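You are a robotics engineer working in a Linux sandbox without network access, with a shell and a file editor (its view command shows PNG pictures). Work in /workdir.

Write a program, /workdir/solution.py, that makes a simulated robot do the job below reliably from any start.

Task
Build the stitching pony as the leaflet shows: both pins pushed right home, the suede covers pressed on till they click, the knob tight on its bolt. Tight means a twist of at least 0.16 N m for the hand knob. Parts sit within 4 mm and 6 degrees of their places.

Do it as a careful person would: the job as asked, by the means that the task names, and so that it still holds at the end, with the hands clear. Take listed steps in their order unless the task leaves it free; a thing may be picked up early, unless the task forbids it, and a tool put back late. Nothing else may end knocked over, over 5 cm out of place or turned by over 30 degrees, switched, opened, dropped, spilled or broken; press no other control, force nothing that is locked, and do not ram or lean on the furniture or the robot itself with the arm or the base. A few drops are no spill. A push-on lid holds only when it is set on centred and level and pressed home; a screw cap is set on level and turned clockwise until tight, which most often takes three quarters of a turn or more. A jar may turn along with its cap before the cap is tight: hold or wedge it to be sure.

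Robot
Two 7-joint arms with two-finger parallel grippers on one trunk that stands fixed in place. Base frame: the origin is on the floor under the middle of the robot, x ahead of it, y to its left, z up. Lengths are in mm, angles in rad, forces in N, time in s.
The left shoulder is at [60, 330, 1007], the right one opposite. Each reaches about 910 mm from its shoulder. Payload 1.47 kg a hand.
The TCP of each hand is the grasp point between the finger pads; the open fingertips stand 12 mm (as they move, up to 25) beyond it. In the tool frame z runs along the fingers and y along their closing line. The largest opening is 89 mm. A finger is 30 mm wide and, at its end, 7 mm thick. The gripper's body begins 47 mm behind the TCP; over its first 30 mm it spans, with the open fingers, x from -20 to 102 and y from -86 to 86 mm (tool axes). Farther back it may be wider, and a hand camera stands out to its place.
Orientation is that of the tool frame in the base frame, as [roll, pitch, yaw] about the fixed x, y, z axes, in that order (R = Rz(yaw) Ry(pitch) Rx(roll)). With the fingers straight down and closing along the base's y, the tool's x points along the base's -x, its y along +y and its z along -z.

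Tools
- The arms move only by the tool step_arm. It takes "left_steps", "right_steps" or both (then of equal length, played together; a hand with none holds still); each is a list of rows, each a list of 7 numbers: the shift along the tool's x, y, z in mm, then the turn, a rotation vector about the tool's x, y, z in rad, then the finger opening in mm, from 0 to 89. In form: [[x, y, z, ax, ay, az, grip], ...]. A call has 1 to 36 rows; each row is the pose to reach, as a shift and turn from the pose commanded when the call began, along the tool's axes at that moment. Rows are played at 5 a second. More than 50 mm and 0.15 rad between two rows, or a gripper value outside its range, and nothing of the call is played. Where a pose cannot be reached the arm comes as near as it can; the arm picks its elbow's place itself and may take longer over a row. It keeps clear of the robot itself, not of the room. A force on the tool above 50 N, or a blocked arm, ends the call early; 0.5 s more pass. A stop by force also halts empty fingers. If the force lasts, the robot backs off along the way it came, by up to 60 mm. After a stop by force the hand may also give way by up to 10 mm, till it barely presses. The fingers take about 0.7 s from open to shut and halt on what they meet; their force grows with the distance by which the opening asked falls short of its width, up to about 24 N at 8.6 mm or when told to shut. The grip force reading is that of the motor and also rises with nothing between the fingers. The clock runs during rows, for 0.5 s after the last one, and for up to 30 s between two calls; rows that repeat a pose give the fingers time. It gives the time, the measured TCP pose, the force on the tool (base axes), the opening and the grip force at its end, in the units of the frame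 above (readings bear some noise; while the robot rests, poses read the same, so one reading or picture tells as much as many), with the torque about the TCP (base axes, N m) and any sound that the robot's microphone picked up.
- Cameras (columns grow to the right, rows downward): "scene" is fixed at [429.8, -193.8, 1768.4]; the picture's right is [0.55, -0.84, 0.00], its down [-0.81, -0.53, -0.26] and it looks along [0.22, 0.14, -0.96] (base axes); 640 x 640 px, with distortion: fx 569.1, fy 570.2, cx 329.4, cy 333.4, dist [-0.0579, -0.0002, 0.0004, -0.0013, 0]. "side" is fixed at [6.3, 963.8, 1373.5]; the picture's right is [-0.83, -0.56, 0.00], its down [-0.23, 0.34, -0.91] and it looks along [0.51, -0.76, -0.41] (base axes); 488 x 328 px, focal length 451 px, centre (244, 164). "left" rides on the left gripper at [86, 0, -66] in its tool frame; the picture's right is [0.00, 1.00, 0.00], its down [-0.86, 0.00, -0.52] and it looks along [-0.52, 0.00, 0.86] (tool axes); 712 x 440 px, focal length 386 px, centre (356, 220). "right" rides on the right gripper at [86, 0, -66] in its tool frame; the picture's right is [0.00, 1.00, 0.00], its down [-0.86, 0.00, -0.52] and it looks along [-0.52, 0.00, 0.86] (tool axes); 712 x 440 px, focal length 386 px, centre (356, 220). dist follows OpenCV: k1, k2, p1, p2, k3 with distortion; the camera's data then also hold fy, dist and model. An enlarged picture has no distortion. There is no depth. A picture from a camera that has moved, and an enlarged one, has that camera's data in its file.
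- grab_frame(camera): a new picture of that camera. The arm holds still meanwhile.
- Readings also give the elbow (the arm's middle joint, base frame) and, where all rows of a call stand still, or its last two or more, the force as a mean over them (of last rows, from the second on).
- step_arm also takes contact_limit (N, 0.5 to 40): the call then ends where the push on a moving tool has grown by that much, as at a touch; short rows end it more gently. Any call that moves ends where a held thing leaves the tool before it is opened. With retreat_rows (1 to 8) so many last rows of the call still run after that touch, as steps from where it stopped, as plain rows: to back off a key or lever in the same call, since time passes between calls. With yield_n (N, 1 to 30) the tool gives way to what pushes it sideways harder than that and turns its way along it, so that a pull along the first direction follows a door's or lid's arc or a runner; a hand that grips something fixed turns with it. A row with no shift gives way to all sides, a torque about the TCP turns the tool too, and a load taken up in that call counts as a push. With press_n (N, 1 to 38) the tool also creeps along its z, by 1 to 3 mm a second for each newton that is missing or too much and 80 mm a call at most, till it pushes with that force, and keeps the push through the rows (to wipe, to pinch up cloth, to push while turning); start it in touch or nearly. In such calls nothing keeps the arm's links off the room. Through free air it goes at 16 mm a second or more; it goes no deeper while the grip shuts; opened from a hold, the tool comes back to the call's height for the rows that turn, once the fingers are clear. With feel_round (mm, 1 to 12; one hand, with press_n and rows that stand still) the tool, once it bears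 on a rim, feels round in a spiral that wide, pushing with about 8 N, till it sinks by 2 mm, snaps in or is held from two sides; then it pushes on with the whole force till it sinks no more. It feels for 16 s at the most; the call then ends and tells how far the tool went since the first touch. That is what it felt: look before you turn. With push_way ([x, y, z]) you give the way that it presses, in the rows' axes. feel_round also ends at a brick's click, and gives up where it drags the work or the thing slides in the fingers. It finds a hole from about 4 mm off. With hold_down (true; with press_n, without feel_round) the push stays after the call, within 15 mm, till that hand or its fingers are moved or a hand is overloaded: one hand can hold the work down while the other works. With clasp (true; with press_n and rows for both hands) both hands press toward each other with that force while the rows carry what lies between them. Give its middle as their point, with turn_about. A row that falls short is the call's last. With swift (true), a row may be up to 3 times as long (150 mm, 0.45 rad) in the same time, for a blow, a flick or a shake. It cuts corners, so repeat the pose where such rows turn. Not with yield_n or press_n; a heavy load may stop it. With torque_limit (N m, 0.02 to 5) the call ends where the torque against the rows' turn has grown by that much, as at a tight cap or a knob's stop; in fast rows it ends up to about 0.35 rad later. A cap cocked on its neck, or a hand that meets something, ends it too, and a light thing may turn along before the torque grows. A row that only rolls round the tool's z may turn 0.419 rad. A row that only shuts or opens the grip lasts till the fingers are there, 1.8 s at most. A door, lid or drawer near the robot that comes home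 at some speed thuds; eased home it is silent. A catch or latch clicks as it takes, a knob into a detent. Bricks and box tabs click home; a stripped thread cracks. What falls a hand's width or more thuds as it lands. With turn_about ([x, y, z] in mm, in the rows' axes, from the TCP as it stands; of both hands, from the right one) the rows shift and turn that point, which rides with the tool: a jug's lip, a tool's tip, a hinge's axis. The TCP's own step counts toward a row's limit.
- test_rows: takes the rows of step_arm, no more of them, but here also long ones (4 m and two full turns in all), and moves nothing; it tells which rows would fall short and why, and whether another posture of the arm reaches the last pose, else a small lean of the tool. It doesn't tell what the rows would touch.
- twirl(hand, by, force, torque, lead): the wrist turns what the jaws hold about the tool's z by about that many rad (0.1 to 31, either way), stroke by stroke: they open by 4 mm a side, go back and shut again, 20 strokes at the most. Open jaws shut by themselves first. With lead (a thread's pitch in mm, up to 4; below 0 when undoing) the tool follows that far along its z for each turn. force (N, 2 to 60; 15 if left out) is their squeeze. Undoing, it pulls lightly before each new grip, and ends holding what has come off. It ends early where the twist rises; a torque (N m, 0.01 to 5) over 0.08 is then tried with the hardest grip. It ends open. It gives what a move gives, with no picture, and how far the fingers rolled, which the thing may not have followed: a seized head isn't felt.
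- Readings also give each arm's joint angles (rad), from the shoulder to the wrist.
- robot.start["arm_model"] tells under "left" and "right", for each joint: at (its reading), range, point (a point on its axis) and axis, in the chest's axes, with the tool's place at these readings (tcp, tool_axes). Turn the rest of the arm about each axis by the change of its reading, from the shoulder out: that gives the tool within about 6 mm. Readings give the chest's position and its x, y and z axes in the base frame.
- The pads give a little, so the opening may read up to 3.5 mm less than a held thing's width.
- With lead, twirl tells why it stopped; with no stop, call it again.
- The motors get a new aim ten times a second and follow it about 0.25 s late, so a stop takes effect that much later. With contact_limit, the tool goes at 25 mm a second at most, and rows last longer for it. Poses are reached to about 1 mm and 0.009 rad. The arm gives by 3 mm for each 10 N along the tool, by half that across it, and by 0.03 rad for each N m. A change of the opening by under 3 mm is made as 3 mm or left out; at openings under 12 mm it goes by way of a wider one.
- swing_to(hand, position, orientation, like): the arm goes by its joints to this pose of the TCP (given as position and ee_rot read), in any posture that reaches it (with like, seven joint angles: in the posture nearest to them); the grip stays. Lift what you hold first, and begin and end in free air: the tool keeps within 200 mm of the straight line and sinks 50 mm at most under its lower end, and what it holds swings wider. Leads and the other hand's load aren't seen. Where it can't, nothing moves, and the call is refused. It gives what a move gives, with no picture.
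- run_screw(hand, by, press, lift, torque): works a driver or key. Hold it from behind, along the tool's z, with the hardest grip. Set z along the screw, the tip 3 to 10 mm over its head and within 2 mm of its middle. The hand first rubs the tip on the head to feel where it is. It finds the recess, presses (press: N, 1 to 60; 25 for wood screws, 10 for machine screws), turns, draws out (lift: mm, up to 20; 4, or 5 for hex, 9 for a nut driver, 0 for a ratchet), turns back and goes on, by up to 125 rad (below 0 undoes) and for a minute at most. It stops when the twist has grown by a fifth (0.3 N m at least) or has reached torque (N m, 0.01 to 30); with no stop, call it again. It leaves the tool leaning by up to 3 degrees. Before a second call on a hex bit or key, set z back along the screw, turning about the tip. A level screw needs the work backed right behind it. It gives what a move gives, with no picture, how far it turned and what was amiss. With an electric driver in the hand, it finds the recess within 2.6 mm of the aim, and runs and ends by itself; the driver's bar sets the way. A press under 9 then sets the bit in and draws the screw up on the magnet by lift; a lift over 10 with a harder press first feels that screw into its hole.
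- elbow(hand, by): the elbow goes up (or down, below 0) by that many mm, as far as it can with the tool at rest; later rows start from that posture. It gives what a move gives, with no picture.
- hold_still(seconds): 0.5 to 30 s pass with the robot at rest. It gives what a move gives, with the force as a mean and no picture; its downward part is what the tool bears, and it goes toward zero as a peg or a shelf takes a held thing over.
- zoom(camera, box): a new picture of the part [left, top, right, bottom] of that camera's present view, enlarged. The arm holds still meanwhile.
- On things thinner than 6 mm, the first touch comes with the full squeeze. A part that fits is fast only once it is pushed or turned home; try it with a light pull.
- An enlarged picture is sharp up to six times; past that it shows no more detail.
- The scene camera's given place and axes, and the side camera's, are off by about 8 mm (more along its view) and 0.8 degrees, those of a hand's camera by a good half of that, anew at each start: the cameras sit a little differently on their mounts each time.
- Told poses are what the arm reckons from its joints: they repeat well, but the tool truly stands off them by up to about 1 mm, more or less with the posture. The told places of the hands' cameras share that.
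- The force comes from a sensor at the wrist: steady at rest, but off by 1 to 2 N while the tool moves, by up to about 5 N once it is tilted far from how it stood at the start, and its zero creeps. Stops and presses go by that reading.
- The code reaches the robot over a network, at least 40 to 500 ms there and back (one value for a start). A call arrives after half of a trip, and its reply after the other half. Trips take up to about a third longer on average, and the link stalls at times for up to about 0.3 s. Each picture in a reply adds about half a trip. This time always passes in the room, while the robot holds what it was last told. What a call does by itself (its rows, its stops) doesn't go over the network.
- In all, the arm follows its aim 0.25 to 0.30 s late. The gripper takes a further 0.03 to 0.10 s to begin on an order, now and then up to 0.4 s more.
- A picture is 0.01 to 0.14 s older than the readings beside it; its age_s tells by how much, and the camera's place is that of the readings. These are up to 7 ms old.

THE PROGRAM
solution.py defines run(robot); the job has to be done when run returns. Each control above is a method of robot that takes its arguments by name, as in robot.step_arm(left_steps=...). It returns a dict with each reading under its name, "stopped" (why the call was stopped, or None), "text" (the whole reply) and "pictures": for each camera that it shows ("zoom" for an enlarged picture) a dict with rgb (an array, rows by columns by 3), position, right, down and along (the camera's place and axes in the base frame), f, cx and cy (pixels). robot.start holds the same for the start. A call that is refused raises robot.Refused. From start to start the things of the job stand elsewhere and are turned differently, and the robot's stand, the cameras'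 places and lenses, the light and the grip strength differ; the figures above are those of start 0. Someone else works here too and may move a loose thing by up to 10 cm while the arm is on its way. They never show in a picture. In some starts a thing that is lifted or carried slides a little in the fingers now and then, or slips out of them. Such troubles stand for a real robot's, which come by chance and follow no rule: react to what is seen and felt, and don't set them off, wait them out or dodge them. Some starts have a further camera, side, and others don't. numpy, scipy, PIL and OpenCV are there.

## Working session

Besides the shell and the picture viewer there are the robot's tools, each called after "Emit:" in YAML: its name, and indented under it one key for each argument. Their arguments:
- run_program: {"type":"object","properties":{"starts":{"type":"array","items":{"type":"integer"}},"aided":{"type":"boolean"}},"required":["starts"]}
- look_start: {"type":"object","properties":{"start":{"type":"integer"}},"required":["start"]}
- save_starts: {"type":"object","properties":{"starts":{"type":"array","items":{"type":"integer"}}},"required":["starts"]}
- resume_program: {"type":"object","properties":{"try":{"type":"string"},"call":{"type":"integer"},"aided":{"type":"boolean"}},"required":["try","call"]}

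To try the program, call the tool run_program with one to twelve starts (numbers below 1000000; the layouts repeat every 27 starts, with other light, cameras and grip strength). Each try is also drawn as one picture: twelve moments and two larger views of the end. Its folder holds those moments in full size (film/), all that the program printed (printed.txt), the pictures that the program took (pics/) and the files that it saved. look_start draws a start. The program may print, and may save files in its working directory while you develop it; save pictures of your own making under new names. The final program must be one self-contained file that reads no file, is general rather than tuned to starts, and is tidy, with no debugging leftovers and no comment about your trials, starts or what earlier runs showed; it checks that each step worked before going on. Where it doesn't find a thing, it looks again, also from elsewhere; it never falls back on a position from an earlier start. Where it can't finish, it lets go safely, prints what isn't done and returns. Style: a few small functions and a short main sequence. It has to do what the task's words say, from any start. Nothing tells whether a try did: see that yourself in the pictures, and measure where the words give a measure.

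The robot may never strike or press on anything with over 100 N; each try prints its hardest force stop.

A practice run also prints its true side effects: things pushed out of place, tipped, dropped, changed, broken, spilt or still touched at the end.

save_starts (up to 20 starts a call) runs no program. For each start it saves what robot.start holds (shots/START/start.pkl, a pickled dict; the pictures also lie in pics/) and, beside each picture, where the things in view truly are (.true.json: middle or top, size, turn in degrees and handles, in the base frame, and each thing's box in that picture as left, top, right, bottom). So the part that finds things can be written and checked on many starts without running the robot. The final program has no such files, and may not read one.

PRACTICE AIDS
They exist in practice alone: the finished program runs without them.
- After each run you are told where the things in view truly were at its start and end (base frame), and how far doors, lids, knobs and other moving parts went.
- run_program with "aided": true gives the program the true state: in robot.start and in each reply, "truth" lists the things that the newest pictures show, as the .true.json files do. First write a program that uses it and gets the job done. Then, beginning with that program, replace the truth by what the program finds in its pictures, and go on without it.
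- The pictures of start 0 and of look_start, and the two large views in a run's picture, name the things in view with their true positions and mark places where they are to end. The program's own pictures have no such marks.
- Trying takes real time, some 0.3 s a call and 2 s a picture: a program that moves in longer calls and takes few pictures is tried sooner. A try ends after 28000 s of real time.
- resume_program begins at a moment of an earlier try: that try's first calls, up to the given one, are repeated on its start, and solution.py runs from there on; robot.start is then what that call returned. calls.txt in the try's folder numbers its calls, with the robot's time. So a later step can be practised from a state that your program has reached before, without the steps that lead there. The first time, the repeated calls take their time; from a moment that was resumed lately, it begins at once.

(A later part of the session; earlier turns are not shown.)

```bash
cd /workdir; cat src/e_*.py src/f_*.py
```

```text
# ---------------------------------------------------------------- the arms' kinematics

UPPER, FORE, WRIST = np.array([52.5, 0, 293]), np.array([-77.5, 0, 342.5]), np.array([-76, 0, 246.8])
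FLANGE = np.diag([-1.0, -1.0, 1.0])
CAMERA = frame([-0.5173, 0, 0.8558], Y, [86, 0, -66])


def about_z(angle):
    c, s, o = np.cos(angle), np.sin(angle), np.zeros_like(angle)
    return np.stack([c, -s, o, s, c, o, o, o, o + 1], -1).reshape(np.shape(angle) + (3, 3))


def about_y(angle):
    c, s, o = np.cos(angle), np.sin(angle), np.zeros_like(angle)
    return np.stack([c, o, s, o, o + 1, o, -s, o, c], -1).reshape(np.shape(angle) + (3, 3))


class Chain:
    RADII = np.array([62, 62, 65, 65, 55, 52, 48, 48, 48, 48, 48, 48, 50, 48, 46, 44], float)

    def __init__(self, model, chest):
        self.shoulder = np.add(model["point"][0], chest)
        self.low, self.high = np.array(model["range"]).T
        self.signs = np.where(np.arange(7) % 2, 1, np.sign(model["axis"][0][2]))
        joints = self.inverse(frame(-Z, X, self.shoulder + (220, np.sign(self.shoulder[1]) * 115, 70)))
        self.rest = joints[self.awkwardness(joints, self.forward(joints)[1]).argmin()]

    def forward(self, joints):
        """The tool's poses, and the centres of the balls that cover the links."""
        q = np.moveaxis(joints * self.signs, -1, 0)
        upper = about_z(q[0]) @ about_y(q[1]) @ about_z(q[2])
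        fore = upper @ about_y(q[3])
        hand = fore @ about_z(q[4]) @ about_y(q[5])
        elbow = self.shoulder + upper @ UPPER
        wrist = elbow + fore @ FORE
        tools = np.tile(np.eye(4), q[0].shape + (1, 1))
        tools[..., :3, :3], tools[..., :3, 3] = hand @ about_z(q[6]) @ FLANGE, wrist + hand @ WRIST
        balls = [self.shoulder + upper @ (0, 0, z) for z in (90, 190)]
        balls += [elbow + upper @ (0, 30 * s, 0) for s in SIDES] + [elbow + fore @ (-77.5, 0, z) for z in (70, 150)]
        balls += [wrist + hand @ (0, y * s, 0) - fore @ (0, 0, z) for s in SIDES for y, z in ((25, 130), (45, 65), (45, 0))]
        balls += [wrist + hand @ p for p in ((0, 0, 0), (-40, 0, 10), (-76, 0, 0), (-76, 0, 45))]
        return tools, np.stack(balls, -2)

    def inverse(self, T):
        """All postures that give the tool this pose, on a grid over the last joint."""
        q7 = np.linspace(-2.9, 2.9, 160)
        hand = T[:3, :3] @ FLANGE @ about_z(-q7)
        wrist = T[:3, 3] - self.shoulder - hand @ WRIST
        cos = ((wrist**2).sum(1) - UPPER @ UPPER - FORE @ FORE) / (2 * norm(UPPER) * norm(FORE))
        q4 = np.arccos(unit(UPPER) @ unit(FORE)) + np.arccos(np.clip(cos, -1, 1))
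        x, y, z = np.einsum("nij,ni->jn", hand, wrist)
        rise = (about_y(-q4) @ UPPER + FORE)[:, 2] / np.hypot(x, z)
        found = []
        for s, t in itertools.product(SIDES, SIDES):
            q6 = s * np.arccos(np.clip(rise, -1, 1)) - np.arctan2(x, z)
            q5 = np.pi - np.arctan2(y, np.cos(q6) * x + np.sin(q6) * z)
            R = hand @ about_y(-q6) @ about_z(-q5) @ about_y(-q4)
            q1, q3 = np.arctan2(t * R[:, 1, 2], t * R[:, 0, 2]), np.arctan2(t * R[:, 2, 1], -t * R[:, 2, 0])
            q = np.c_[q1, t * np.arccos(np.clip(R[:, 2, 2], -1, 1)), q3, q4, q5, q6, q7]
            found.append(q[(np.abs(cos) < 1) & (np.abs(rise) < 1)])
        joints = (np.vstack(found) * self.signs + np.pi) % (2 * np.pi) - np.pi
        return joints[self.allows(joints)]

    def allows(self, joints):
        within = ((joints > self.low + 0.12) & (joints < self.high - 0.12)).all(1)
        return within & (np.abs(joints[:, 0]) < 2) & (joints[:, 3] > 0.55) & (np.abs(joints[:, 5] - 0.5) < 1.8)

    def strain(self, tools):
        """A quick price for tool poses near the end of the reach or pointing upward; infinite beyond it."""
        z = tools[..., :3, 2]
        axis = tools[..., :3, 3] - WRIST[2] * z - self.shoulder
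        along = (axis * z).sum(-1)
        span = np.hypot(along, norm(axis - along[..., None] * z, axis=-1) + WRIST[0])
        price = np.maximum(span - 610, 0) / 20 + np.maximum(z[..., 2] + 0.3, 0) * 2 + np.maximum(-z[..., 0], 0)
        return np.where((span < 644) & (z[..., 2] < 0.3), price, np.inf)

    def awkwardness(self, joints, balls):
        limits = np.maximum(0.55 - np.minimum(joints - self.low, self.high - joints), 0).sum(-1)
        wrist = np.maximum(np.abs(joints[..., 5] - 0.6) - 1.3, 0)
        low_elbow = np.maximum(self.shoulder[2] + 90 - balls[..., 2:4, 2].mean(-1), 0)
        twist = (joints[..., ::2] ** 2 * (0.1, 0.2, 0.04, 0.04)).sum(-1)
        return 3 * limits + 2 * wrist + 3 * np.maximum(0.85 - joints[..., 3], 0) + low_elbow / 120 + twist


# ---------------------------------------------------------------- the arms

class Trouble(Exception):
    """A step didn't work."""


class Refusal(Trouble):
    """The robot wouldn't carry out a call."""


class Cell:
    """The robot's last readings and what is known of the things on the table."""

    def __init__(self, robot):
        self.robot, self.state, self.things, self.snapping = robot, dict(robot.start), [], None
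        self.front = 0
        self.left, self.right = self.arms = Arm(self, "left"), Arm(self, "right")
        self.left.other, self.right.other = self.right, self.left
        self.scene, self.random = View(robot.start["pictures"]["scene"], lens()), np.random.default_rng(0)

    def call(self, control, **arguments):
        try:
            reply = getattr(self.robot, control)(**arguments)
        except self.robot.Refused as refusal:
            raise Refusal(f"{control} was refused: {refusal}") from None
        self.state.update(reply)
        if self.snapping and "heard: snap" in reply["text"]:
            self.snapping.fast = True
        return reply

    def known(self, *but):
        return [thing for thing in self.things if thing.sure and thing not in but]

    def loose(self, *kinds):
        return [thing for thing in self.things if thing.kind in kinds and thing.place is None]

    def built(self, *kinds):
        return [thing for thing in self.things if thing.kind in kinds and thing.place is not None]

    def riders(self, thing):
        return self.built(*RESTS) if thing.kind == "base" else []

    def looks_of(self, thing):
        """A copy of the thing to look for, in one piece with what is built on it, and the other things that may hide it."""
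        riders = self.riders(thing)
        return Thing(thing.kind, thing.T, self.pony if riders else None), self.known(thing, *riders)

    def add(self, part, place):
        """Note that a part is built."""
        part.place = place
        parts = [(inv(self.base.T) @ thing.T, thing.shape) for thing in self.built("base", *RESTS)]
        self.pony = Shape([apply(T, hull.points) for T, shape in parts for hull in shape.hulls],
                          [(apply(T, loop), T[:3, :3] @ normal) for T, shape in parts for loop, normal in shape.marks])

    def move(self, thing, T):
        """Note a thing's new pose; what is built on it goes with it."""
        for rider in self.riders(thing):
            rider.T = T @ inv(thing.T) @ rider.T
        thing.T = T

    def picture(self, middle, radius):
        """What the fixed camera sees round a point."""
        pixel, depth = self.scene.project(middle)
        half = radius * self.scene.f / depth
        corners = np.clip([pixel - half, pixel + half], 0, self.scene.levels[0].shape[1::-1])
        picture = self.call("zoom", camera="scene", box=corners.astype(int).ravel().tolist())["pictures"]["zoom"]
        return View(picture, self.scene.lens, self.left.body() + self.right.body())


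class Arm:
    def __init__(self, cell, name):
        self.cell, self.name, self.lens = cell, name, lens()
        self.chain = Chain(cell.state["arm_model"][name], cell.state["chest position"])
        self.grip, self.load, self.hold, self.span, self.claim = 89.0, None, None, None, []
        self.T = self.aim = self.reading()
        self.mount = inv(self.T) @ View(cell.state["pictures"][name], self.lens).told

    def read(self, key):
        return np.array(self.cell.state[f"{self.name}_{key}"])

    def reading(self):
        return pose(Rotation.from_euler("xyz", self.read("ee_rot")).as_matrix(), self.read("position"))

    @property
    def joints(self):
        return self.read("joint angles")

    @property
    def width(self):
        return int(np.clip(self.read("width").round(), 0, 89))

    def body(self):
        balls = Balls(self.chain.forward(self.joints)[1], Chain.RADII)
        return [Thing("arm", np.eye(4), balls), Thing("palm", self.T, palm(self.width)), Thing("fingers", self.T, fingers(self.width))]

    def reserve(self, *poses):
        """Keep the other arm out of the room that this one needs to go to these poses."""
        self.claim = [part.at(shift(T[:3, 3] - self.T[:3, 3]) @ part.T) for T in poses for part in self.body()]

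    def obstacles(self, *but):
        return self.cell.known(self.load, *but) + self.other.body() + self.other.claim

    def carry(self, thing):
        self.load, self.hold = thing, thing and inv(self.T) @ thing.T

    def settle(self, T):
        """Note where the tool is, and with it the load, unless that has slipped out."""
        self.T = T
        if self.load:
            self.load.T = T @ self.hold
            if self.width < max(self.span - 6, self.span / 2):
                lost, self.load, self.span = self.load, None, None
                lost.sure = False
                raise Trouble(f"the {lost.kind} slipped out of the {self.name} hand")

    def step(self, poses, **options):
        """Play the poses in one call. Gives the reason if that ended early."""
        start, end = self.aim, poses[-1]
        rows = [[*D[:3, 3].tolist(), *rotvec(D).tolist(), self.grip] for D in inv(start) @ poses]
        reply = self.cell.call("step_arm", **{self.name + "_steps": rows}, **options)
        T, way, stopped = self.reading(), end[:3, 3] - start[:3, 3], reply["stopped"]
        if stopped and "row's line" in stopped:
            self.aim = blend(start, end, (T[:3, 3] - start[:3, 3]) @ way / (way @ way + 1e-9))
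        elif stopped or "press_n" in options or norm(T[:3, 3] - end[:3, 3]) > 6 or norm(rotvec(inv(T) @ end)) > 0.05:
            self.aim, stopped = T, stopped or "out of reach" in reply["text"] and "a pose was out of reach"
        elif end is not start:
            self.aim = blend(end, T, 0.3)
        if reply["stopped"]:
            self.other.aim = self.other.reading()
        self.settle(T)
        return stopped

    def play(self, poses, **options):
        for chunk in np.array_split(poses, (len(poses) + 35) // 36):
            if stopped := self.step(chunk, **options):
                return stopped

    def line(self, T, pace=35, **options):
        """Move straight to the pose, by so many mm a row."""
        D = inv(self.aim) @ T
        count = int(max(norm(D[:3, 3]) / pace, norm(rotvec(D)) / 0.12)) + 1
        return self.play([blend(self.aim, T, (k + 1) / count) for k in range(count)], **options)

    def open(self, width):
        if width != self.grip:
            self.grip = float(width)
            self.step([self.aim])

    def posture(self, poses, obstacles):
        """The price and joint angles of the best posture at the first pose from which the other poses can follow."""
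        prices, later = np.zeros(1), None
        for T in poses[::-1]:
            joints = self.chain.inverse(T)[::2]
            if not len(joints):
                return np.inf, None
            balls = self.chain.forward(joints)[1]
            room = (gap(balls, obstacles, 110) - Chain.RADII).min(1)
            own = self.chain.awkwardness(joints, balls) + np.where(room > 4, np.maximum(40 - room, 0) / 15, np.inf)
            prices = own / len(poses) + (0 if later is None else (prices + 2 * cdist(joints, later, "chebyshev") ** 2).min(1))
            later = joints
        best = (prices + 0.08 * np.abs(later - self.joints).sum(1)).argmin()
        return prices[best], later[best]

    def room(self, tools, obstacles):
        """The least gap between the hand or its load and the obstacles, at each of these poses."""
        points = hand_points(self.width, 14)
        if self.load:
            points = np.r_[points, apply(self.hold, self.load.shape.spread(10))]
        return gap(carry(tools, points), obstacles).min(1)

    def clearance(self, joints, obstacles):
        """Per posture: the room to the obstacles and to the other hand, and how far a load is over the table and below a safe height."""
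        tools, balls = self.chain.forward(joints)
        room = np.minimum(self.room(tools, obstacles), (gap(balls, obstacles, 100) - Chain.RADII).min(1))
        berth = gap(carry(tools, hand_points(self.width, 24)), self.other.body()[1:], 80, False).min(1)
        return np.c_[room, berth, tools[:, 0, 3] - self.cell.front, TABLE + 280 - tools[:, 2, 3]]

    def route(self, goal):
        """Postures that lead to the goal with room to spare all the way."""
        start, obstacles, random = self.joints, self.obstacles(), self.cell.random
        ends = self.clearance(np.array([start, goal]), obstacles)

        @functools.cache
        def free(a, b, wish):
            joints = np.linspace(nodes[a], nodes[b], int(np.abs(nodes[b] - nodes[a]).max() / 0.04) + 4)
            away = np.array([np.abs(joints - end).max(1) for end in (start, goal)])[..., None]
            needed = np.minimum((ends[:, None] - 2 + 1.3 * wish[0] * away).min(0)[:, :len(wish)], wish)
            return all((self.clearance(joints[k::4], obstacles)[:, :len(wish)] >= needed[k::4]).all() for k in (2, 0, 1, 3))

        nodes, blocked = [start, goal, self.chain.rest], collections.defaultdict(list)
        for end, lift in itertools.product((start, goal, (start + goal) / 2), ((0, 0, 50), (0, 0, 120), (0, 0, 200), (-90, 0, 220))):
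            found = self.chain.inverse(shift(lift) @ self.chain.forward(end)[0])
            nodes += list(found[np.argsort(norm(found - end, axis=1))[:1]])
        wishes = [(22, 55, 0, 0)] * 2 + [(22, 55, 0)] * 2 if self.load else []
        for wish, spread in zip(wishes + [(22, 55)] * 3 + [(12,)] * 3, itertools.cycle((0.2, 0.35, 0.6, 0.8))):
            lengths = cdist(nodes, nodes) + 0.3
            for _ in range(60):
                for a, b in blocked[wish]:
                    lengths[a, b] = lengths[b, a] = np.inf
                route, before = [0], dijkstra(lengths, indices=1, return_predecessors=True)[1]
                while before[route[-1]] >= 0:
                    route.append(before[route[-1]])
                if route[-1] != 1:
                    break
                bad = next((edge for edge in zip(route, route[1:]) if not free(*edge, wish)), None)
                if not bad:
                    return [nodes[k] for k in route]
                blocked[wish].append(bad)
            more = start + random.random((60, 1)) * (goal - start) + random.normal(0, spread, (60, 7))
            more = more[self.chain.allows(more)]
            nodes += list(more[(self.clearance(more, obstacles)[:, :len(wish)] >= np.add(wish, 7)).all(1)][:12]) if len(more) else []
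        raise Trouble(f"the {self.name} arm finds no free way")

    def trace(self, goal):
        """The tool's poses, a row apart, on the way of the joints to a posture."""
        tools = self.chain.forward(np.linspace(self.joints, goal, 200))[0]
        turns = np.arccos(np.clip((np.einsum("nij,nij->n", tools[1:, :3, :3], tools[:-1, :3, :3]) - 1) / 2, -1, 1))
        lengths = np.maximum(norm(np.diff(tools[:, :3, 3], axis=0), axis=1) / 44, turns / 0.125)
        lengths = np.cumsum(np.maximum(lengths, np.abs(goal - self.joints).max() / 199 / 0.18))
        return tools[np.searchsorted(lengths, np.linspace(0, lengths[-1], int(lengths[-1]) + 2))]

    def legs(self, route):
        """Postures along the route, so close that the tool goes nearly straight between them and the robot seeks no way of its own."""
        for a, b in zip(route, route[1:]):
            points = self.chain.forward(np.linspace(a, b, 9))[0][:, :3, 3]
            bow = points - np.linspace(points[0], points[-1], 9)
            yield from np.linspace(a, b, int(np.sqrt(max(norm(bow, axis=1).max() / 70, -bow[:, 2].min() / 20))) + 2)[1:]

    def swing(self, goal):
        """Travel to a posture by the joints; where that is refused, lead the tool along the same way."""
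        for joints in self.legs(self.route(goal)):
            T = self.chain.forward(joints)[0]
            try:
                stopped = self.cell.call("swing_to", hand=self.name, position=T[:3, 3].tolist(), like=joints.tolist(),
                                         orientation=Rotation.from_matrix(T[:3, :3]).as_euler("xyz").tolist())["stopped"]
                self.aim = self.reading()
                self.settle(self.aim)
            except Refusal:
                stopped = self.play(self.trace(joints))
            if stopped:
                raise Trouble(f"the {self.name} arm was stopped: {stopped}")

    def go(self, *poses, but=()):
        """Travel to the first pose, in a posture that also suits the others."""
        price, joints = self.posture(poses, self.obstacles(*but))
        if price == np.inf:
            raise Trouble(f"a pose is beyond the {self.name} arm")
        self.swing(joints)

    @property
    def parked(self):
        return norm(self.T[:3, 3] - self.chain.forward(self.chain.rest)[0][:3, 3]) < 30

    def park(self):
        if not self.parked:
            self.swing(self.chain.rest)

    def back_off(self):
        """Move a little way up or back, to where there is the most room."""
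        ways = unit([Z, Z - 0.9 * self.T[:3, 2], -self.T[:3, 2]])
        way = max(ways, key=lambda way: self.room([shift(k * way) @ self.T for k in (4, 8, 15, 25, 50)], self.obstacles()).sum())
        self.line(shift(50 * way) @ self.aim, 5, contact_limit=15)

    def picture(self):
        view = View(self.cell.call("grab_frame", camera=self.name)["pictures"][self.name], self.lens)
        self.settle(view.told @ inv(self.mount))
        view.blockers = self.body()[2:] + self.other.body()
        return view

    def look(self, target, distance, direction=Z):
        """Bring the camera to where it sees the target from about this distance and direction."""
        obstacles, options = self.obstacles(), []
        screens = [t for t in obstacles if t not in self.other.claim and gap(target, [t], table=False) > 5]
        sides = np.vstack([Z] + [ring(np.sin(a), np.cos(a), 16) for a in rad([15, 30, 45, 60, 75])])
        eyes = np.vstack([target + k * distance * sides for k in (1, 1.25, 1.6)])
        prices = 3 * norm(unit(eyes - target) - unit(direction), axis=1) + 2 * norm(eyes - target, axis=1) / distance
        prices += [5 * (not in_sight(target[None], eye, screens, 4)[0]) for eye in eyes]
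        rolls = spins(12) @ turn(-0.15 * X) @ inv(CAMERA)
        tools = (np.array([frame(target - eye, X, eye) for eye in eyes])[:, None] @ rolls).reshape(-1, 4, 4)
        prices = np.repeat(prices, len(rolls)) + self.chain.strain(tools) + np.maximum(-tools[:, 2, 0], 0)
        prices += 0.15 * (3 - np.einsum("nij,ij->n", tools[:, :3, :3], self.T[:3, :3]))
        prices[gap(carry(tools, hand_points(self.width, 24)), obstacles).min(1) < 28] = np.inf
        for k in np.argsort(prices)[:300]:
            if len(options) < 14 and prices[k] < np.inf:
                price, joints = self.posture([tools[k]], obstacles)
                if price < np.inf:
                    options.append((price + prices[k] + 0.3 * norm(joints - self.joints), joints))
        if not options:
            raise Trouble(f"the {self.name} camera finds no view")
        self.swing(min(options, key=lambda option: option[0])[1])
        return self.picture()
```

```bash
cd /workdir; cat src/g_*.py src/h_*.py
```

```text
# ---------------------------------------------------------------- choosing grasps

def spins(count, middle=None):
    turns = [turn(2 * np.pi * k / count * Z) for k in range(count)]
    return np.array(turns + ([] if middle is None else [T @ turn(np.pi * X, middle * Z) for T in turns]))


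def across(degrees):
    return turn(rad(degrees) * Z)[:3, 0]


SYMMETRIES = {"base": spins(1), "spacer": spins(2), "jaw": spins(1), "pin": spins(18), "cover": spins(2), "bolt": spins(4),
              "washer": spins(18, 0), "knob": spins(6), "post": spins(12, 35), "wax": spins(18), "reel": spins(12, 23)}

# Where a part can be pinched: the point, the closing line, the width and a price.
PINCHES = {
    "base": [((x, 0, 46), Y, 75.5, abs(x) / 15) for x in (-30, 0, 30)] + [((0, s * 31.5, 48), Y, 12, 3) for s in SIDES]
            + [((s * 37.6, 0, 50), X, 12, 4) for s in SIDES],
    "spacer": [((0, 0, z), axis, width, 0) for z in (30, 46) for axis, width in ((Y, 50), (X, 30))] + [((0, 0, 28), Z, 56, 0)],
    "jaw": [((x, 0, z), Y, 50, abs(z - 105) / 50) for x, z in ((0, 65), (0, 90), (0, 115), (3, 140), (12, 160))]
           + [((0, y, 110), X, 16, 0.3) for y in (-15, 15)],
    "pin": [((0, 0, -11), Y, 18, 0), ((0, 0, 20), Y, 8, 1), ((0, 0, 38), Y, 8, 2)],
    "cover": [((0, 0, 15), Y, 54.5, 0), ((0, 0, 15), X, 14.5, 0.3), ((0, 0, 12), Z, 24.4, 0.3)],
    "bolt": [((0, 0, -5.5), across(a), 22, 0) for a in range(0, 90, 15)] + [((0, 0, 35), across(a), 8, 1) for a in (0, 30, 60)],
    "washer": [((0, 0, 0), Y, 27.4, 0), ((11, 0, 0), Z, 5.6, 1)],
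    "knob": [((0, 0, 19), axis, 35.8, 0) for axis in (X, Y)],
    "post": [((0, 0, z), Y, 10, 0) for z in (40, 58)],
    "wax": [((0, 0, 19), Y, 35.8, 0), ((0, 0, 21.5), Y, 35.8, 0.5)],
    "reel": [((0, 0, z), Y, 37, 0) for z in (23, 35)],
}
DEPTHS = {1.5: 4, 3.8: 1.2, 9: 0.3, 16: 0}
PLAY = 13
HOVER = 60


def opening(width):
    return int(min(width + PLAY, 89))


@functools.cache
def grasps(kind):
    """The tool poses in the part's frame at which the hand can come in and shut on it, with their widths and prices."""
    shape, found = SHAPES[kind], []
    for (point, axis, width, price), angle, roll, depth, aside in itertools.product(
            PINCHES[kind], rad(np.arange(0, 360, 15)), spins(2), DEPTHS, (-12, -7, 0, 7, 12)):
        T = frame(axis, X if axis[2] else Z, point) @ turn(angle * Z) @ frame(X, -Y) @ roll @ shift(aside, 0, depth - fingertip(width))
        coming = carry([T, T @ shift(0, 0, -25), T @ shift(0, 0, -HOVER)], hand_points(opening(width), 8)).reshape(-1, 3)
        if shape.distance(coming).min() > 2.5 and shape.distance(apply(T, hand_points(round(width) + 2, 8))).min() > 0.3:
            found.append((T, width, price + DEPTHS[depth] + abs(aside) / 15))
    return tuple(np.array(column) for column in zip(*found))


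class Station:
    """One arm's grasps on a part at one pose, which the part reaches or leaves by way of the given shift."""

    def __init__(self, arm, thing, T, way, choice=None):
        self.arm, self.way, self.stroke, self.obstacles = arm, way, 0, arm.cell.known(thing) + arm.other.claim
        local, self.widths, self.merits = choice or grasps(thing.kind)
        self.tools = (T @ SYMMETRIES[thing.kind])[:, None] @ local
        heights = (self.tools[..., 2, :3] @ palm(50).spread(40).T).min(-1) + self.tools[..., 2, 3] - TABLE
        self.prices = np.where(heights > 0, arm.chain.strain(self.tools), np.inf)
        self.sifted, self.checked = np.zeros((2, *self.prices.shape), bool)
        self.tightness = np.zeros(self.prices.shape)

    def squeeze(self, index, tools, points):
        """Raise the price of these grasps by how closely the hand's points pass the obstacles."""
        room = gap(carry(tools, points), self.obstacles, 10).reshape(np.size(index), -1).min(1)
        tightness = np.maximum(3 / np.maximum(room, 0.4), self.tightness.flat[index])
        self.prices.flat[index] += np.where(room < 0.4, np.inf, tightness - self.tightness.flat[index])
        self.tightness.flat[index] = tightness

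    def totals(self, other):
        return self.prices.min(0) + other.prices.min(0) + self.merits

    def sift(self, other):
        """Take a quick look at the room for the hand, for the grasps that might serve both stations."""
        fresh = (self.totals(other) < np.inf) & ~self.sifted
        for step, width in itertools.product((60, 20, 0), np.unique(self.widths)):
            some = np.flatnonzero(fresh & (self.prices < np.inf) & (self.widths == width))
            points = hand_points(opening(width), step) if step else fingertips(opening(width))
            for chunk in np.array_split(some, len(some) // 500 + 1) if len(some) else ():
                self.squeeze(chunk, self.tools.reshape(-1, 4, 4)[chunk], points)
        self.sifted |= fresh

    def path(self, tool):
        """The tool's poses on coming in empty, on turning to and fro if it has a stroke, and on leaving with the part."""
        turns = [tool @ turn(share * self.stroke * Z) for share in (0.5, 1, 0.5, 0) if self.stroke]
        return [tool @ shift(0, 0, -HOVER), tool, *turns, shift(self.way) @ tool]

    def best(self, grasp):
        """The price and tool pose of the cheapest way to use the grasp, after a closer look at it."""
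        index = self.prices[:, grasp].argmin(), grasp
        if not self.checked[index] and self.prices[index] < np.inf:
            self.checked[index], width = True, self.widths[grasp]
            hover, tool, *_, away = path = self.path(self.tools[index])
            flat = [np.ravel_multi_index(index, self.prices.shape)]
            self.squeeze(flat, [blend(tool, hover, k) for k in (0, 0.15, 0.4, 1)], hand_points(opening(width), 4))
            self.squeeze(flat, [blend(tool, away, k) for k in (0, 0.2, 0.5, 1)], hand_points(round(width), 4))
            swept = [T @ turn(angle * Z) for angle in np.arange(0, self.stroke + 0.1, 0.2) for T in (hover, tool)]
            wide = gap(carry([*swept, away], palm(opening(width)).skin), self.obstacles).min()
            tight = self.prices[index] == np.inf or wide < 5
            self.prices[index] += np.inf if tight else 15 / wide + self.arm.posture(path, self.obstacles)[0]
        return self.prices[index], self.tools[index]


Plan = collections.namedtuple("Plan", "price arm width source start target end")


def cheapest(pairs):
    """The plan with the best grasp that serves both stations of one of the pairs, if there is any."""
    for a, b in pairs:
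        a.sift(b)
        b.sift(a)
    best = None
    for count in range(300):
        a, b = min(pairs, key=lambda pair: pair[0].totals(pair[1]).min())
        grasp = a.totals(b).argmin()
        if a.totals(b)[grasp] >= (best.price - 0.6 - count / 30 if best else np.inf):
            break
        price, start = a.best(grasp)
        more, end = b.best(grasp) if price < np.inf else (0, None)
        if price + more + a.merits[grasp] < (best.price if best else np.inf):
            best = Plan(price + more + a.merits[grasp], a.arm, a.widths[grasp], a, start, b, end)
    return best


# ---------------------------------------------------------------- looking at the table

WORKTOP = np.array([(330, 1000), (-750, 750)])
BOARDS = ("board", "jaw board", "parts board")
PARTS = ("jaw", "jaw", "spacer", "cover", "cover", "knob", "wax", "reel", "post", "washer", "pin", "pin", "bolt")


def around(point, radius):
    return point[:2, None] + (-radius, radius)


def boards(cell):
    """The two boards, the left one first."""
    return sorted(cell.loose(*BOARDS), key=lambda board: -board.middle[1])


def table_front(cell):
    """How near to the robot the table surely reaches, and its middle between the boards."""
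    return min(apply(b.T, b.shape.corners)[:, 0].min() for b in boards(cell)), np.mean([b.middle[1] for b in boards(cell)])


def looks(arm, target, distance, directions):
    """The views from as many of the directions as the arm can reach."""
    views = []
    if arm.other.span is None:
        arm.other.park()
    for direction in directions:
        with contextlib.suppress(Trouble):
            views.append(arm.look(target, distance, np.array(direction)))
    return views


def table_views(cell):
    for arm in cell.arms:
        arm.park()
    views = [cell.picture(thing.middle + 40 * X, 260) for thing in (*boards(cell), cell.base)]
    for arm, board, s in zip(cell.arms, boards(cell), SIDES):
        views += looks(arm, board.middle + (30, -30 * s, 20), 380, ((-0.9, 0.3 * s, 1), (0, 0.7 * s, 1), Z, (-0.3, -0.8 * s, 1)))
        views += looks(arm, cell.base.middle, 300, ((0, 0.2 * s, 1), (-0.9, 0, 1)))
    return views


def nearer_arm(cell, thing):
    return cell.left if thing.middle[1] > table_front(cell)[1] / 2 else cell.right


def high_views(cell, thing):
    arm, spot = nearer_arm(cell, thing), np.r_[thing.middle[:2], TABLE]
    for each in cell.arms:
        each.park()
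    return [cell.picture(spot, 260), *looks(arm, spot, 360, ((-0.7, 0, 1), (0, 0.6, 1), (0, -0.6, 1)))]


def close_views(cell, thing):
    """Two views from different sides, one of them onto a face with holes."""
    arm = nearer_arm(cell, thing)
    home = unit((arm.chain.shoulder - thing.middle) * (1, 1, 0))
    faces = [s * thing.T[:3, :3] @ normal for _, normal in thing.shape.marks for s in SIDES]
    face = max([face for face in faces if abs(face[2]) < 0.7] or [home], key=lambda face: face @ home)
    side = np.cross(Z, face)
    distance = np.clip(2.7 * thing.shape.radius, 150, 280)
    directions = np.array([face + Z, 0.6 * np.sign(side @ home + 1e-6) * side - 0.2 * face + Z])
    return looks(arm, thing.middle, distance, directions + cell.random.normal(0, 0.12, (2, 3)))


def rough_layout(cell):
    """Find the big things in the fixed camera's picture. Till the parts are known, the arms keep above them all."""
    cell.things = [Thing("clutter", np.eye(4), Shape([box(*WORKTOP, (TABLE, TABLE + 200))], step=500))]
    for arm in cell.arms:
        arm.park()
    views, found = [cell.picture(np.array([600, 0, TABLE]), 5000)], []
    set_grey(views)
    for kind in ("board", "board", "base", "leaflet"):
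        found.append(find(kind, views, WORKTOP + [[200 * (kind == "leaflet")], [0]], found, cell.random, searches=1)[0])
    cell.things, cell.base = cell.things + found, found[2]
    cell.front, middle = table_front(cell)
    cell.things += [Thing("wall", shift(0, middle - 660, 0)), Thing("trunk", np.eye(4))]
    return views


def calibrate(things, views, reaches):
    """Correct the cameras' places by things that lie level on the table."""
    fit({**dict.fromkeys(things, LEVEL), **{view.lens: MOUNT for view in views}}, views, reaches)


def exact_layout(cell, views):
    """Measure the big things, and tell the boards apart."""
    for each in {view.lens for view in views}:
        set_grey([view for view in views if view.lens is each])
    plain, (leaflet,) = boards(cell), cell.loose("leaflet")
    calibrate((*plain, cell.base), views, (25, 18, 12, 8, 5, 3))
    cell.base, found = find("base", views, WORKTOP, [], cell.random, [cell.base])[0], []
    for kind in ("parts board", "jaw board"):
        hints = [Thing(kind, b.T @ S) for b in plain for S in spins(4) if all(norm(b.middle - t.middle) > 100 for t in found)]
        found.append(find(kind, views[::2], WORKTOP, found, cell.random, hints)[0])
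    calibrate((*found, cell.base), views, (4, 3, 2, 1.2, 1.2))
    leaflet = find("leaflet", views, WORKTOP + [[200], [0]], found, cell.random, [leaflet], 1)[0]
    cell.things = [cell.base, *found, leaflet, *cell.loose("wall", "trunk")]


def survey(cell):
    exact_layout(cell, views := rough_layout(cell) + table_views(cell))
    corners = np.vstack([apply(thing.T, thing.shape.corners) for thing in (cell.base, *boards(cell))])
    area = np.c_[corners.min(0) - 40, corners.max(0) + (140, 40, 0)][:2]
    for kind in PARTS:
        thing, share = find(kind, views[1:], area, cell.known(), cell.random)
        thing.sure = share > SURE
        cell.things.append(thing)
    for arm, s in zip(cell.arms[::-1], SIDES):
        views += looks(arm, cell.base.middle + 20 * Z, 150, ((-0.8, 0, 1), (0, -0.7 * s, 1), (0, 0.4 * s, 1)))
    calibrate((cell.base, *boards(cell)), views, (3, 2, 1.2, 1.2))
    return True


def locate(cell, thing):
    """Make sure where a thing is: from close by, else from higher up round its last place, else over the whole table."""
    def search(views, area, searches):
        copy, others = cell.looks_of(thing)
        return find(thing.kind, views, area, others, cell.random, [copy], searches)

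    for scope in range(not thing.sure, 4):
        if scope:
            thing.sure = False
            found, share = search(high_views(cell, thing), around(thing.middle, 220), 3) if scope == 1 else search(table_views(cell), WORKTOP, 3)
            if share < 0.5:
                continue
            cell.move(thing, found.T)
            thing.sure = True
        found, share = search(close_views(cell, thing), around(thing.middle, 60), 1)
        if share > SURE:
            return cell.move(thing, found.T)
    thing.sure = False
    raise Trouble(f"the {thing.kind} is nowhere to be seen")
```

```bash
cd /workdir; cat src/i_*.py src/j_*.py
```

```text
# ---------------------------------------------------------------- where the parts go

# On the base: the place, the way in, how deep that is, the part that receives it and the one to hold against the push.
FITS = {
    "spacer": (shift(0, 0, 18), -Z, 40, "base", None),
    "jaw": (shift(-23.3, 0, 26), -Z, 48, "base", None),
    "pin": (frame(X, Y, (-43.6, 12, 43)), X, 74, "base", "base"),
    "cover": (shift(-9.3, 0, 196.5), -Z, 20, "jaw", None),
    "bolt": (frame(X, Y, (-31.3, 0, 125)), X, 85.5, "jaw", "base"),
    "washer": (frame(X, Y, (34.1, 0, 125)), -X, 22.9, "bolt", "bolt"),
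    "knob": (frame(X, Y, (46.5, 0, 125)), -X, 7.7, "bolt", "bolt"),
    "wax": (shift(100, 0, 6), -Z, 12, "base", None),
    "post": (shift(-100, 0, 6), -Z, 12, "base", None),
    "reel": (shift(-100, 0, 18), -Z, 58, "post", None)}
SPARE = {"washer": 3.3}  # how far the fingers may keep a part from its place
STANDOFF = 14
STROKE = rad(120)

# Where the boards hold parts: the board, the place on it and how deep that is.
HOLDERS = {
    "jaw": [("jaw board", shift(x, 85, 9) @ S, 28) for x in (-70, 20) for S in spins(2)],
    "pin": [("jaw board", frame(X, Z, (-75, -25, 25)), 6), ("parts board", frame(-X, Z, (69.7, -95, 25)), 6)],
    "bolt": [("jaw board", frame(X, Z, (-46, -95.3, 25)), 6)],
    "washer": [("parts board", frame(X, Z, (-75.5, -15, 23)), 7)]}

# Which of its own directions may point up when a part is set down for a new grasp, if not just z.
STANDS = {"spacer": (Z, -Z, X, Y), "cover": (Z, -Z, X), "pin": (X, Z), "bolt": (X, Z), "knob": (Z, -Z), "post": (Z, X)}


class Seat:
    """A place for a part, on a carrier or else on the table. The host is the part that receives it."""

    def __init__(self, cell, kind, place, carrier=None, way=-Z, depth=0, host=None, steady=None, price=0):
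        self.kind, self.place, self.carrier, self.way, self.depth = kind, place, carrier, way, depth
        self.host, self.steady, self.price = host or carrier, steady, price
        self.spare = SPARE.get(kind, 0) if host else 0
        self.arms = cell.arms if not steady else [cell.left if self.axis[1] < 0 else cell.right]

    @property
    def axis(self):
        return self.carrier.T[:3, :3] @ self.way if self.carrier else self.way

    @property
    def T(self):
        T = self.carrier.T @ self.place if self.carrier else self.place
        if self.host is self.carrier:
            return T
        return shift(apply(self.host.T @ inv(self.carrier.T @ self.host.place), self.mouth(T)) - self.mouth(T)) @ T

    def mouth(self, T):
        """Where the part first meets its host on the way to this pose."""
        return T[:3, 3] + self.axis * ((SHAPES[self.kind].corners @ T[:3, :3].T @ self.axis).max() - self.depth)

    def short(self, thing):
        """How far the part stands out of the seat; infinite if it isn't in line with it."""
        short = (apply(self.T, thing.shape.middle) - thing.middle) @ self.axis
        stray = thing.shape.distance(apply(inv(self.T) @ shift(short * self.axis) @ thing.T, thing.shape.corners)).max()
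        return short if stray < 6 and short > -14 else np.inf

    def station(self, arm, thing, choice=None, T=None):
        T = shift(-self.spare * self.axis) @ (self.T if T is None else T)
        station = Station(arm, thing, T, -(self.depth + STANDOFF) * self.axis, choice)
        if self.kind == "knob" and self.steady:
            off_axis = norm(np.cross(station.tools[..., :3, 3] - self.T[:3, 3], self.axis), axis=-1)
            station.prices[(off_axis > 1) | (station.tools[..., :3, 2] @ self.axis < 0.999)] = np.inf
            station.stroke = STROKE
        return station


def open_seats(cell, kind):
    """The places on the pony where a part of this kind is still missing."""
    place, way, depth, host, steady = FITS[kind]
    seats = []
    for S in spins(PARTS.count(kind)):
        if not any(np.allclose(thing.place, S @ place) for thing in cell.built(kind)):
            hosts = sorted(cell.built(host), key=lambda thing: norm((thing.place - S @ place)[:3, 3]))
            seats.append(Seat(cell, kind, S @ place, cell.base, apply(S, way), depth, hosts[0], steady and cell.built(steady)[0]))
    return seats


def base_price(cell, T):
    """How ill a pose suits the base: it is best between the boards and across the robot, with the post's end to the left."""
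    (front, middle), (post,), (x, y, z) = table_front(cell), cell.loose("post"), T[:3, 3]
    room = gap(apply(T, cell.base.shape.spread(6)), cell.known(cell.base), 20, False).min()
    askew = norm(rotvec(T @ turn(np.pi / 2 * Z))) + abs(z - TABLE) / 10
    return (abs(x - max(front + 75, 530)) / 25 + abs(y - middle) / 30 + 8 * askew + max(70 - abs(x - post.middle[0]), 0) / 20
            + (20 / room if room > 3 else 50))


def base_seats(cell):
    front, middle = table_front(cell)
    poses = [shift(max(front + 75, 530) + x, middle + y, TABLE) @ turn((yaw - np.pi / 2) * Z)
             for x, y, yaw in itertools.product(range(-20, 200, 10), range(-30, 31, 10), (0, -0.15, 0.15))]
    return sorted([Seat(cell, "base", T, price=base_price(cell, T)) for T in poses], key=lambda seat: seat.price)[:3]


def standing(shape, up):
    """The pose in which the shape rests at the origin on the side opposite to up."""
    planes, weight = ConvexHull(shape.corners).equations, shape.skin.mean(0)
    down = planes[(planes[:, :3] @ up / -(planes[:, :3] @ weight + planes[:, 3])).argmin(), :3]
    T = inv(frame(-down, X + Y + Z, shape.middle))
    return shift(0, 0, -lowest(shape, T[None])[0]) @ T


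def free_spots(cell, thing):
    """Points on the table or on a board, in different regions, each with the radius of the free room round it."""
    front, middle = table_front(cell)
    origin, free = np.array([front, middle - 500]), np.pad(np.ones((240, 498), np.uint8), 1)
    for other in cell.known(thing):
        for k, hull in enumerate(other.shape.hulls):
            outline = cv2.convexHull(((apply(other.T, hull.points)[:, :2] - origin)[:, ::-1] / 2).astype(np.int32))
            cv2.drawContours(free, [outline], 0, 0, 1 if other.kind in BOARDS and k == 0 else cv2.FILLED)
    room = 2 * cv2.distanceTransform(free, cv2.DIST_L2, 5).ravel()
    points = origin + 2 * np.indices(free.shape).reshape(2, -1).T
    anchors = [(540, middle + y) for y in (-330, -180, 180, 330)] + [(660, middle + y) for y in (-130, 0, 130)]
    for k in {(np.minimum(room, 65) - norm(points - anchor, axis=1) / 4).argmax() for anchor in anchors}:
        on_board = gap(np.r_[points[k], TABLE + 4], boards(cell), table=False) < 0
        yield np.r_[points[k], TABLE + 9 * on_board], room[k]


def stages(cell, thing):
    """Seats where a part can wait for a new grasp."""
    if thing is cell.base:
        return base_seats(cell)
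    seats, spots = [], list(free_spots(cell, thing))
    for up in STANDS.get(thing.kind, (Z,)):
        T = standing(thing.shape, up)
        radius = norm(apply(T, thing.shape.corners)[:, :2], axis=1).max()
        tippy = apply(T, thing.shape.corners)[:, 2].max() / radius / 2
        seats += [Seat(cell, thing.kind, shift(spot) @ S @ T, price=tippy + 60 / room)
                  for spot, room in spots if room > radius + 6 for S in spins(12)]
    for kind, place, depth in HOLDERS.get(thing.kind, ()):
        seat = Seat(cell, thing.kind, place, cell.loose(kind)[0], depth=depth)
        if seat.short(thing) > 5 and gap(apply(seat.T, thing.shape.skin), cell.known(thing, seat.carrier), table=False).min() > 4:
            seats.append(seat)
    return seats


def plan_via_stage(cell, thing, starts, ends):
    """A plan that sets the part down so that a second grasp can serve one of the end stations, or at least is likelier to."""
    def outlook(seat):
        there, on = (min([(offers[seat][s.arm] + s.prices.min(0)).min() for s in stations], default=0) for stations in (starts, ends))
        return seat.price + there + min(on, 12 + sum(min(offer.min(), 5) for offer in offers[seat].values()))

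    seats, fallback = stages(cell, thing), None
    offers = {seat: {arm: seat.station(arm, thing).prices.min(0) + grasps(thing.kind)[2] for arm in cell.arms} for seat in seats}
    for seat in seats:
        seat.price += cell.random.random()
    for _ in range(min(len(seats), 16)):
        seats.remove(seat := min(seats, key=outlook))
        stations = {arm: seat.station(arm, thing) for arm in cell.arms}
        if plan := cheapest([(start, stations[start.arm]) for start in starts]):
            if not ends or cheapest([(stations[end.arm], end) for end in ends]):
                return plan, seat
            fallback = fallback or (plan, seat)
        for other in seats:
            other.price += norm(apply(other.T, thing.shape.middle) - apply(seat.T, thing.shape.middle)) < 30
    return fallback


def way_out(thing, seats):
    """The shift that frees a part: back along its way in if it is part way into a seat, else upward."""
    for seat in seats:
        if seat.short(thing) < seat.depth:
            return -(seat.depth + STANDOFF - seat.short(thing)) * seat.axis
    return 60 * Z


def plan_move(cell, thing, seats):
    """A plan that takes the part to the first of the seats that one grasp can serve, else to a stage, and that seat."""
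    starts = {arm: Station(arm, thing, thing.T, way_out(thing, seats)) for arm in cell.arms}
    ends = [[seat.station(arm, thing) for arm in seat.arms] for seat in seats]
    for seat, stations in zip(seats, ends):
        if plan := cheapest([(starts[end.arm], end) for end in stations]):
            return plan, seat
    return plan_via_stage(cell, thing, list(starts.values()), ends and ends[0])


def burden(cell, thing):
    """A loose part that lies on this one, if there is any."""
    rising = carry([shift(0, 0, z) @ thing.T for z in (6, 12, 20, 30)], thing.shape.skin)
    for other in cell.loose(*RESTS):
        if other is not thing and other.sure and gap(rising, [other], table=False).min() < min(gap(apply(thing.T, thing.shape.skin), [other], table=False).min() - 1, -2):
            return other


def neighbour(cell, thing):
    """A loose part that stands close to this one, if there is any."""
    near = [other for other in cell.loose(*RESTS) if other is not thing and other.sure
            and gap(apply(thing.T, thing.shape.skin), [other], 40, False).min() < 35]
    return near[cell.random.integers(len(near))] if near else None


def next_part(cell, kind):
    """The loose part of this kind to take next, and the open seats in the order that leaves its twin the nearer one."""
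    def rank(thing):
        entered = any(seat.short(thing) < seat.depth for seat in seats)
        return not entered, not thing.sure, bool(burden(cell, thing)), thing.T[2, 2] > 0.995, -thing.T[2, 0]

    seats = open_seats(cell, kind)
    thing, *twins = sorted(cell.loose(kind), key=rank)
    sign, point = (-1, twins[0].middle) if twins and twins[0].sure else (1, thing.middle)
    return thing, sorted(seats, key=lambda seat: sign * norm(seat.T[:3, 3] - point))


# ---------------------------------------------------------------- taking, measuring and letting go

NUDGED = trust((0.004, 0.004, 0.03), (2, 2, 1))
DRIFT = trust(0.003, 1.5)
FINE = (4, 2.5, 1.5, 1.2)


def recheck(cell, thing, views, weight, poses=()):
    """Correct a thing's pose by the views, and make sure that it is still there, or at one of the other poses."""
    copy, others = cell.looks_of(thing)
    copy = best_fit([copy, *map(copy.at, poses)], views, weight, FINE, others).thing
    lenses = {view.lens: DRIFT for view in views if view.lens.kind == "own lens" and thing.kind in ("base", *BOARDS)}
    fit({copy: weight, **lenses}, views, (6, *FINE) if lenses else FINE[1:], others)
    if (confirmed(copy, views, others) - 0.42).sum() < -5:
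        thing.sure = thing.place is not None
        raise Trouble(f"the {thing.kind} isn't where it was")
    cell.move(thing, copy.T)


def see_load(arm, views, seat):
    """Measure how the load sits between the fingers: about as it did, unless the pictures clearly show that it has slid."""
    thing, pads, others = arm.load, (fingertip(arm.span) - 8) * Z, arm.cell.known(arm.load)
    slips = [np.eye(4)] + [turn(s * angle * Y, pads) for s in SIDES for angle in (0.15, 0.35)]
    slips += [shift(6 * s * way) for s in SIDES for way in (X, Z)]
    skew = 0.003 if thing.kind in ("spacer", "jaw", "cover") else 0.03
    weight = trust((skew, 0.12, skew), (3, 0.5, 3), arm.T, apply(arm.T, pads) - thing.middle)
    kept = best_fit([thing.at(thing.T)], views, 20 * weight, FINE, others)
    slid = best_fit([thing.at(arm.T @ slip @ arm.hold) for slip in slips], views, weight, FINE, others, thing)
    possible = seat.short(slid.thing) < np.inf or gap(apply(slid.thing.T, thing.shape.skin), others).min() > -3
    thing.T = (slid if possible and slid.evidence > kept.evidence + (8 if len(views) > 1 else 30) else kept).thing.T
    arm.carry(thing)


def see_seat(arm, seat):
    """Measure the seat's carrier and host in new pictures, and give these."""
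    cell, views, mouth = arm.cell, [arm.picture()], seat.mouth(seat.T)
    if seat.carrier:
        views += [] if arm.other.parked else [arm.other.picture()]
        if in_sight(mouth[None], cell.scene.eye, arm.body()[:2] + arm.other.body()[:2], 5)[0]:
            views.append(cell.picture(mouth, 120))
        for view in views[1:]:
            view.lens = Thing("own lens", view.lens.T, view.lens.shape)
        recheck(cell, seat.carrier, views, NUDGED, [shift(by * seat.axis) @ seat.carrier.T for by in (6, 12) if seat.steady])
    if seat.host is not seat.carrier:
        host, play = seat.host, 2 if seat.host.kind == "bolt" else 1
        host.T = seat.carrier.T @ host.place
        slides = [host.T @ shift(-by * Z) for by in (4, 8, 12) if host.kind == "bolt" and arm.other.span is None]
        recheck(cell, host, views, trust(0.015 * play, 0.5 * play, lever=host.T[:3, 3] - host.middle), slides)
    return views


def watch(arm, seat):
    """Bring the idle hand's camera to where it sees the seat's mouth from the side that the working hand's camera can't tell."""
    mouth, side = seat.mouth(seat.T), arm.T[:3, 1] if seat.axis[2] < -0.5 else np.cross(Z, seat.axis)
    side = unit(side * (1, 1, 0)) * np.sign(side @ (arm.other.chain.shoulder - mouth))
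    with contextlib.suppress(Trouble):
        arm.other.look(mouth - 12 * seat.axis, 190, side + 0.45 * Z + 0.5 * unit(arm.T[:3, 2] * (1, 1, 0)) * (not seat.steady))


def grip(plan, thing):
    """Shut the hand on a thing as planned, after a last look at it."""
    arm, grasp = plan.arm, inv(thing.T) @ plan.start
    arm.open(opening(plan.width))
    arm.go(*plan.source.path(plan.start), but=[thing])
    recheck(arm.cell, thing, [arm.picture()], trust(0.02, 1))
    tool = thing.T @ grasp
    arm.line(tool @ shift(0, 0, -30), 20) or arm.line(tool, 4, contact_limit=7)
    if norm((arm.T - tool)[:3, 3]) < 3:
        arm.open(0)
        if abs(arm.width - plan.width) < 3.5:
            arm.span = arm.width
            return grasp
    arm.open(opening(plan.width))
    arm.line(tool @ shift(0, 0, -HOVER), 15)
    raise Trouble(f"the {arm.name} hand got no good hold on the {thing.kind}")


def pick(plan, thing):
    arm = plan.arm
    arm.other.park()
    grasp = grip(plan, thing)
    thing.T = arm.T @ inv(grasp)
    arm.carry(thing)
    if stopped := arm.line(shift(plan.source.way) @ arm.aim, 8):
        raise Trouble(f"the {thing.kind} doesn't come free: {stopped}")


def steady(arm, thing):
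    """Hold a part of the pony, with the fingers side by side so that they don't lift it. The bolt is held right home."""
    station = Station(arm, thing, thing.T, 0 * Z)
    station.prices += 3 * np.abs(station.tools[..., 2, 1])
    if not (plan := cheapest([(station, station)])):
        raise Trouble(f"the {arm.name} hand can't get at the {thing.kind}")
    grip(plan, thing)
    arm.reserve(arm.T)
    if thing.kind == "bolt":
        home = arm.cell.base.T @ thing.place
        arm.line(shift((0.5 - (inv(home) @ thing.T)[2, 3]) * home[:3, 2]) @ arm.aim, 2)


def let_go(arm):
    width, arm.span = arm.span, None
    arm.carry(None)
    arm.open(opening(width))
    arm.line(arm.aim @ shift(0, 0, -HOVER), 12)
    arm.reserve()
```

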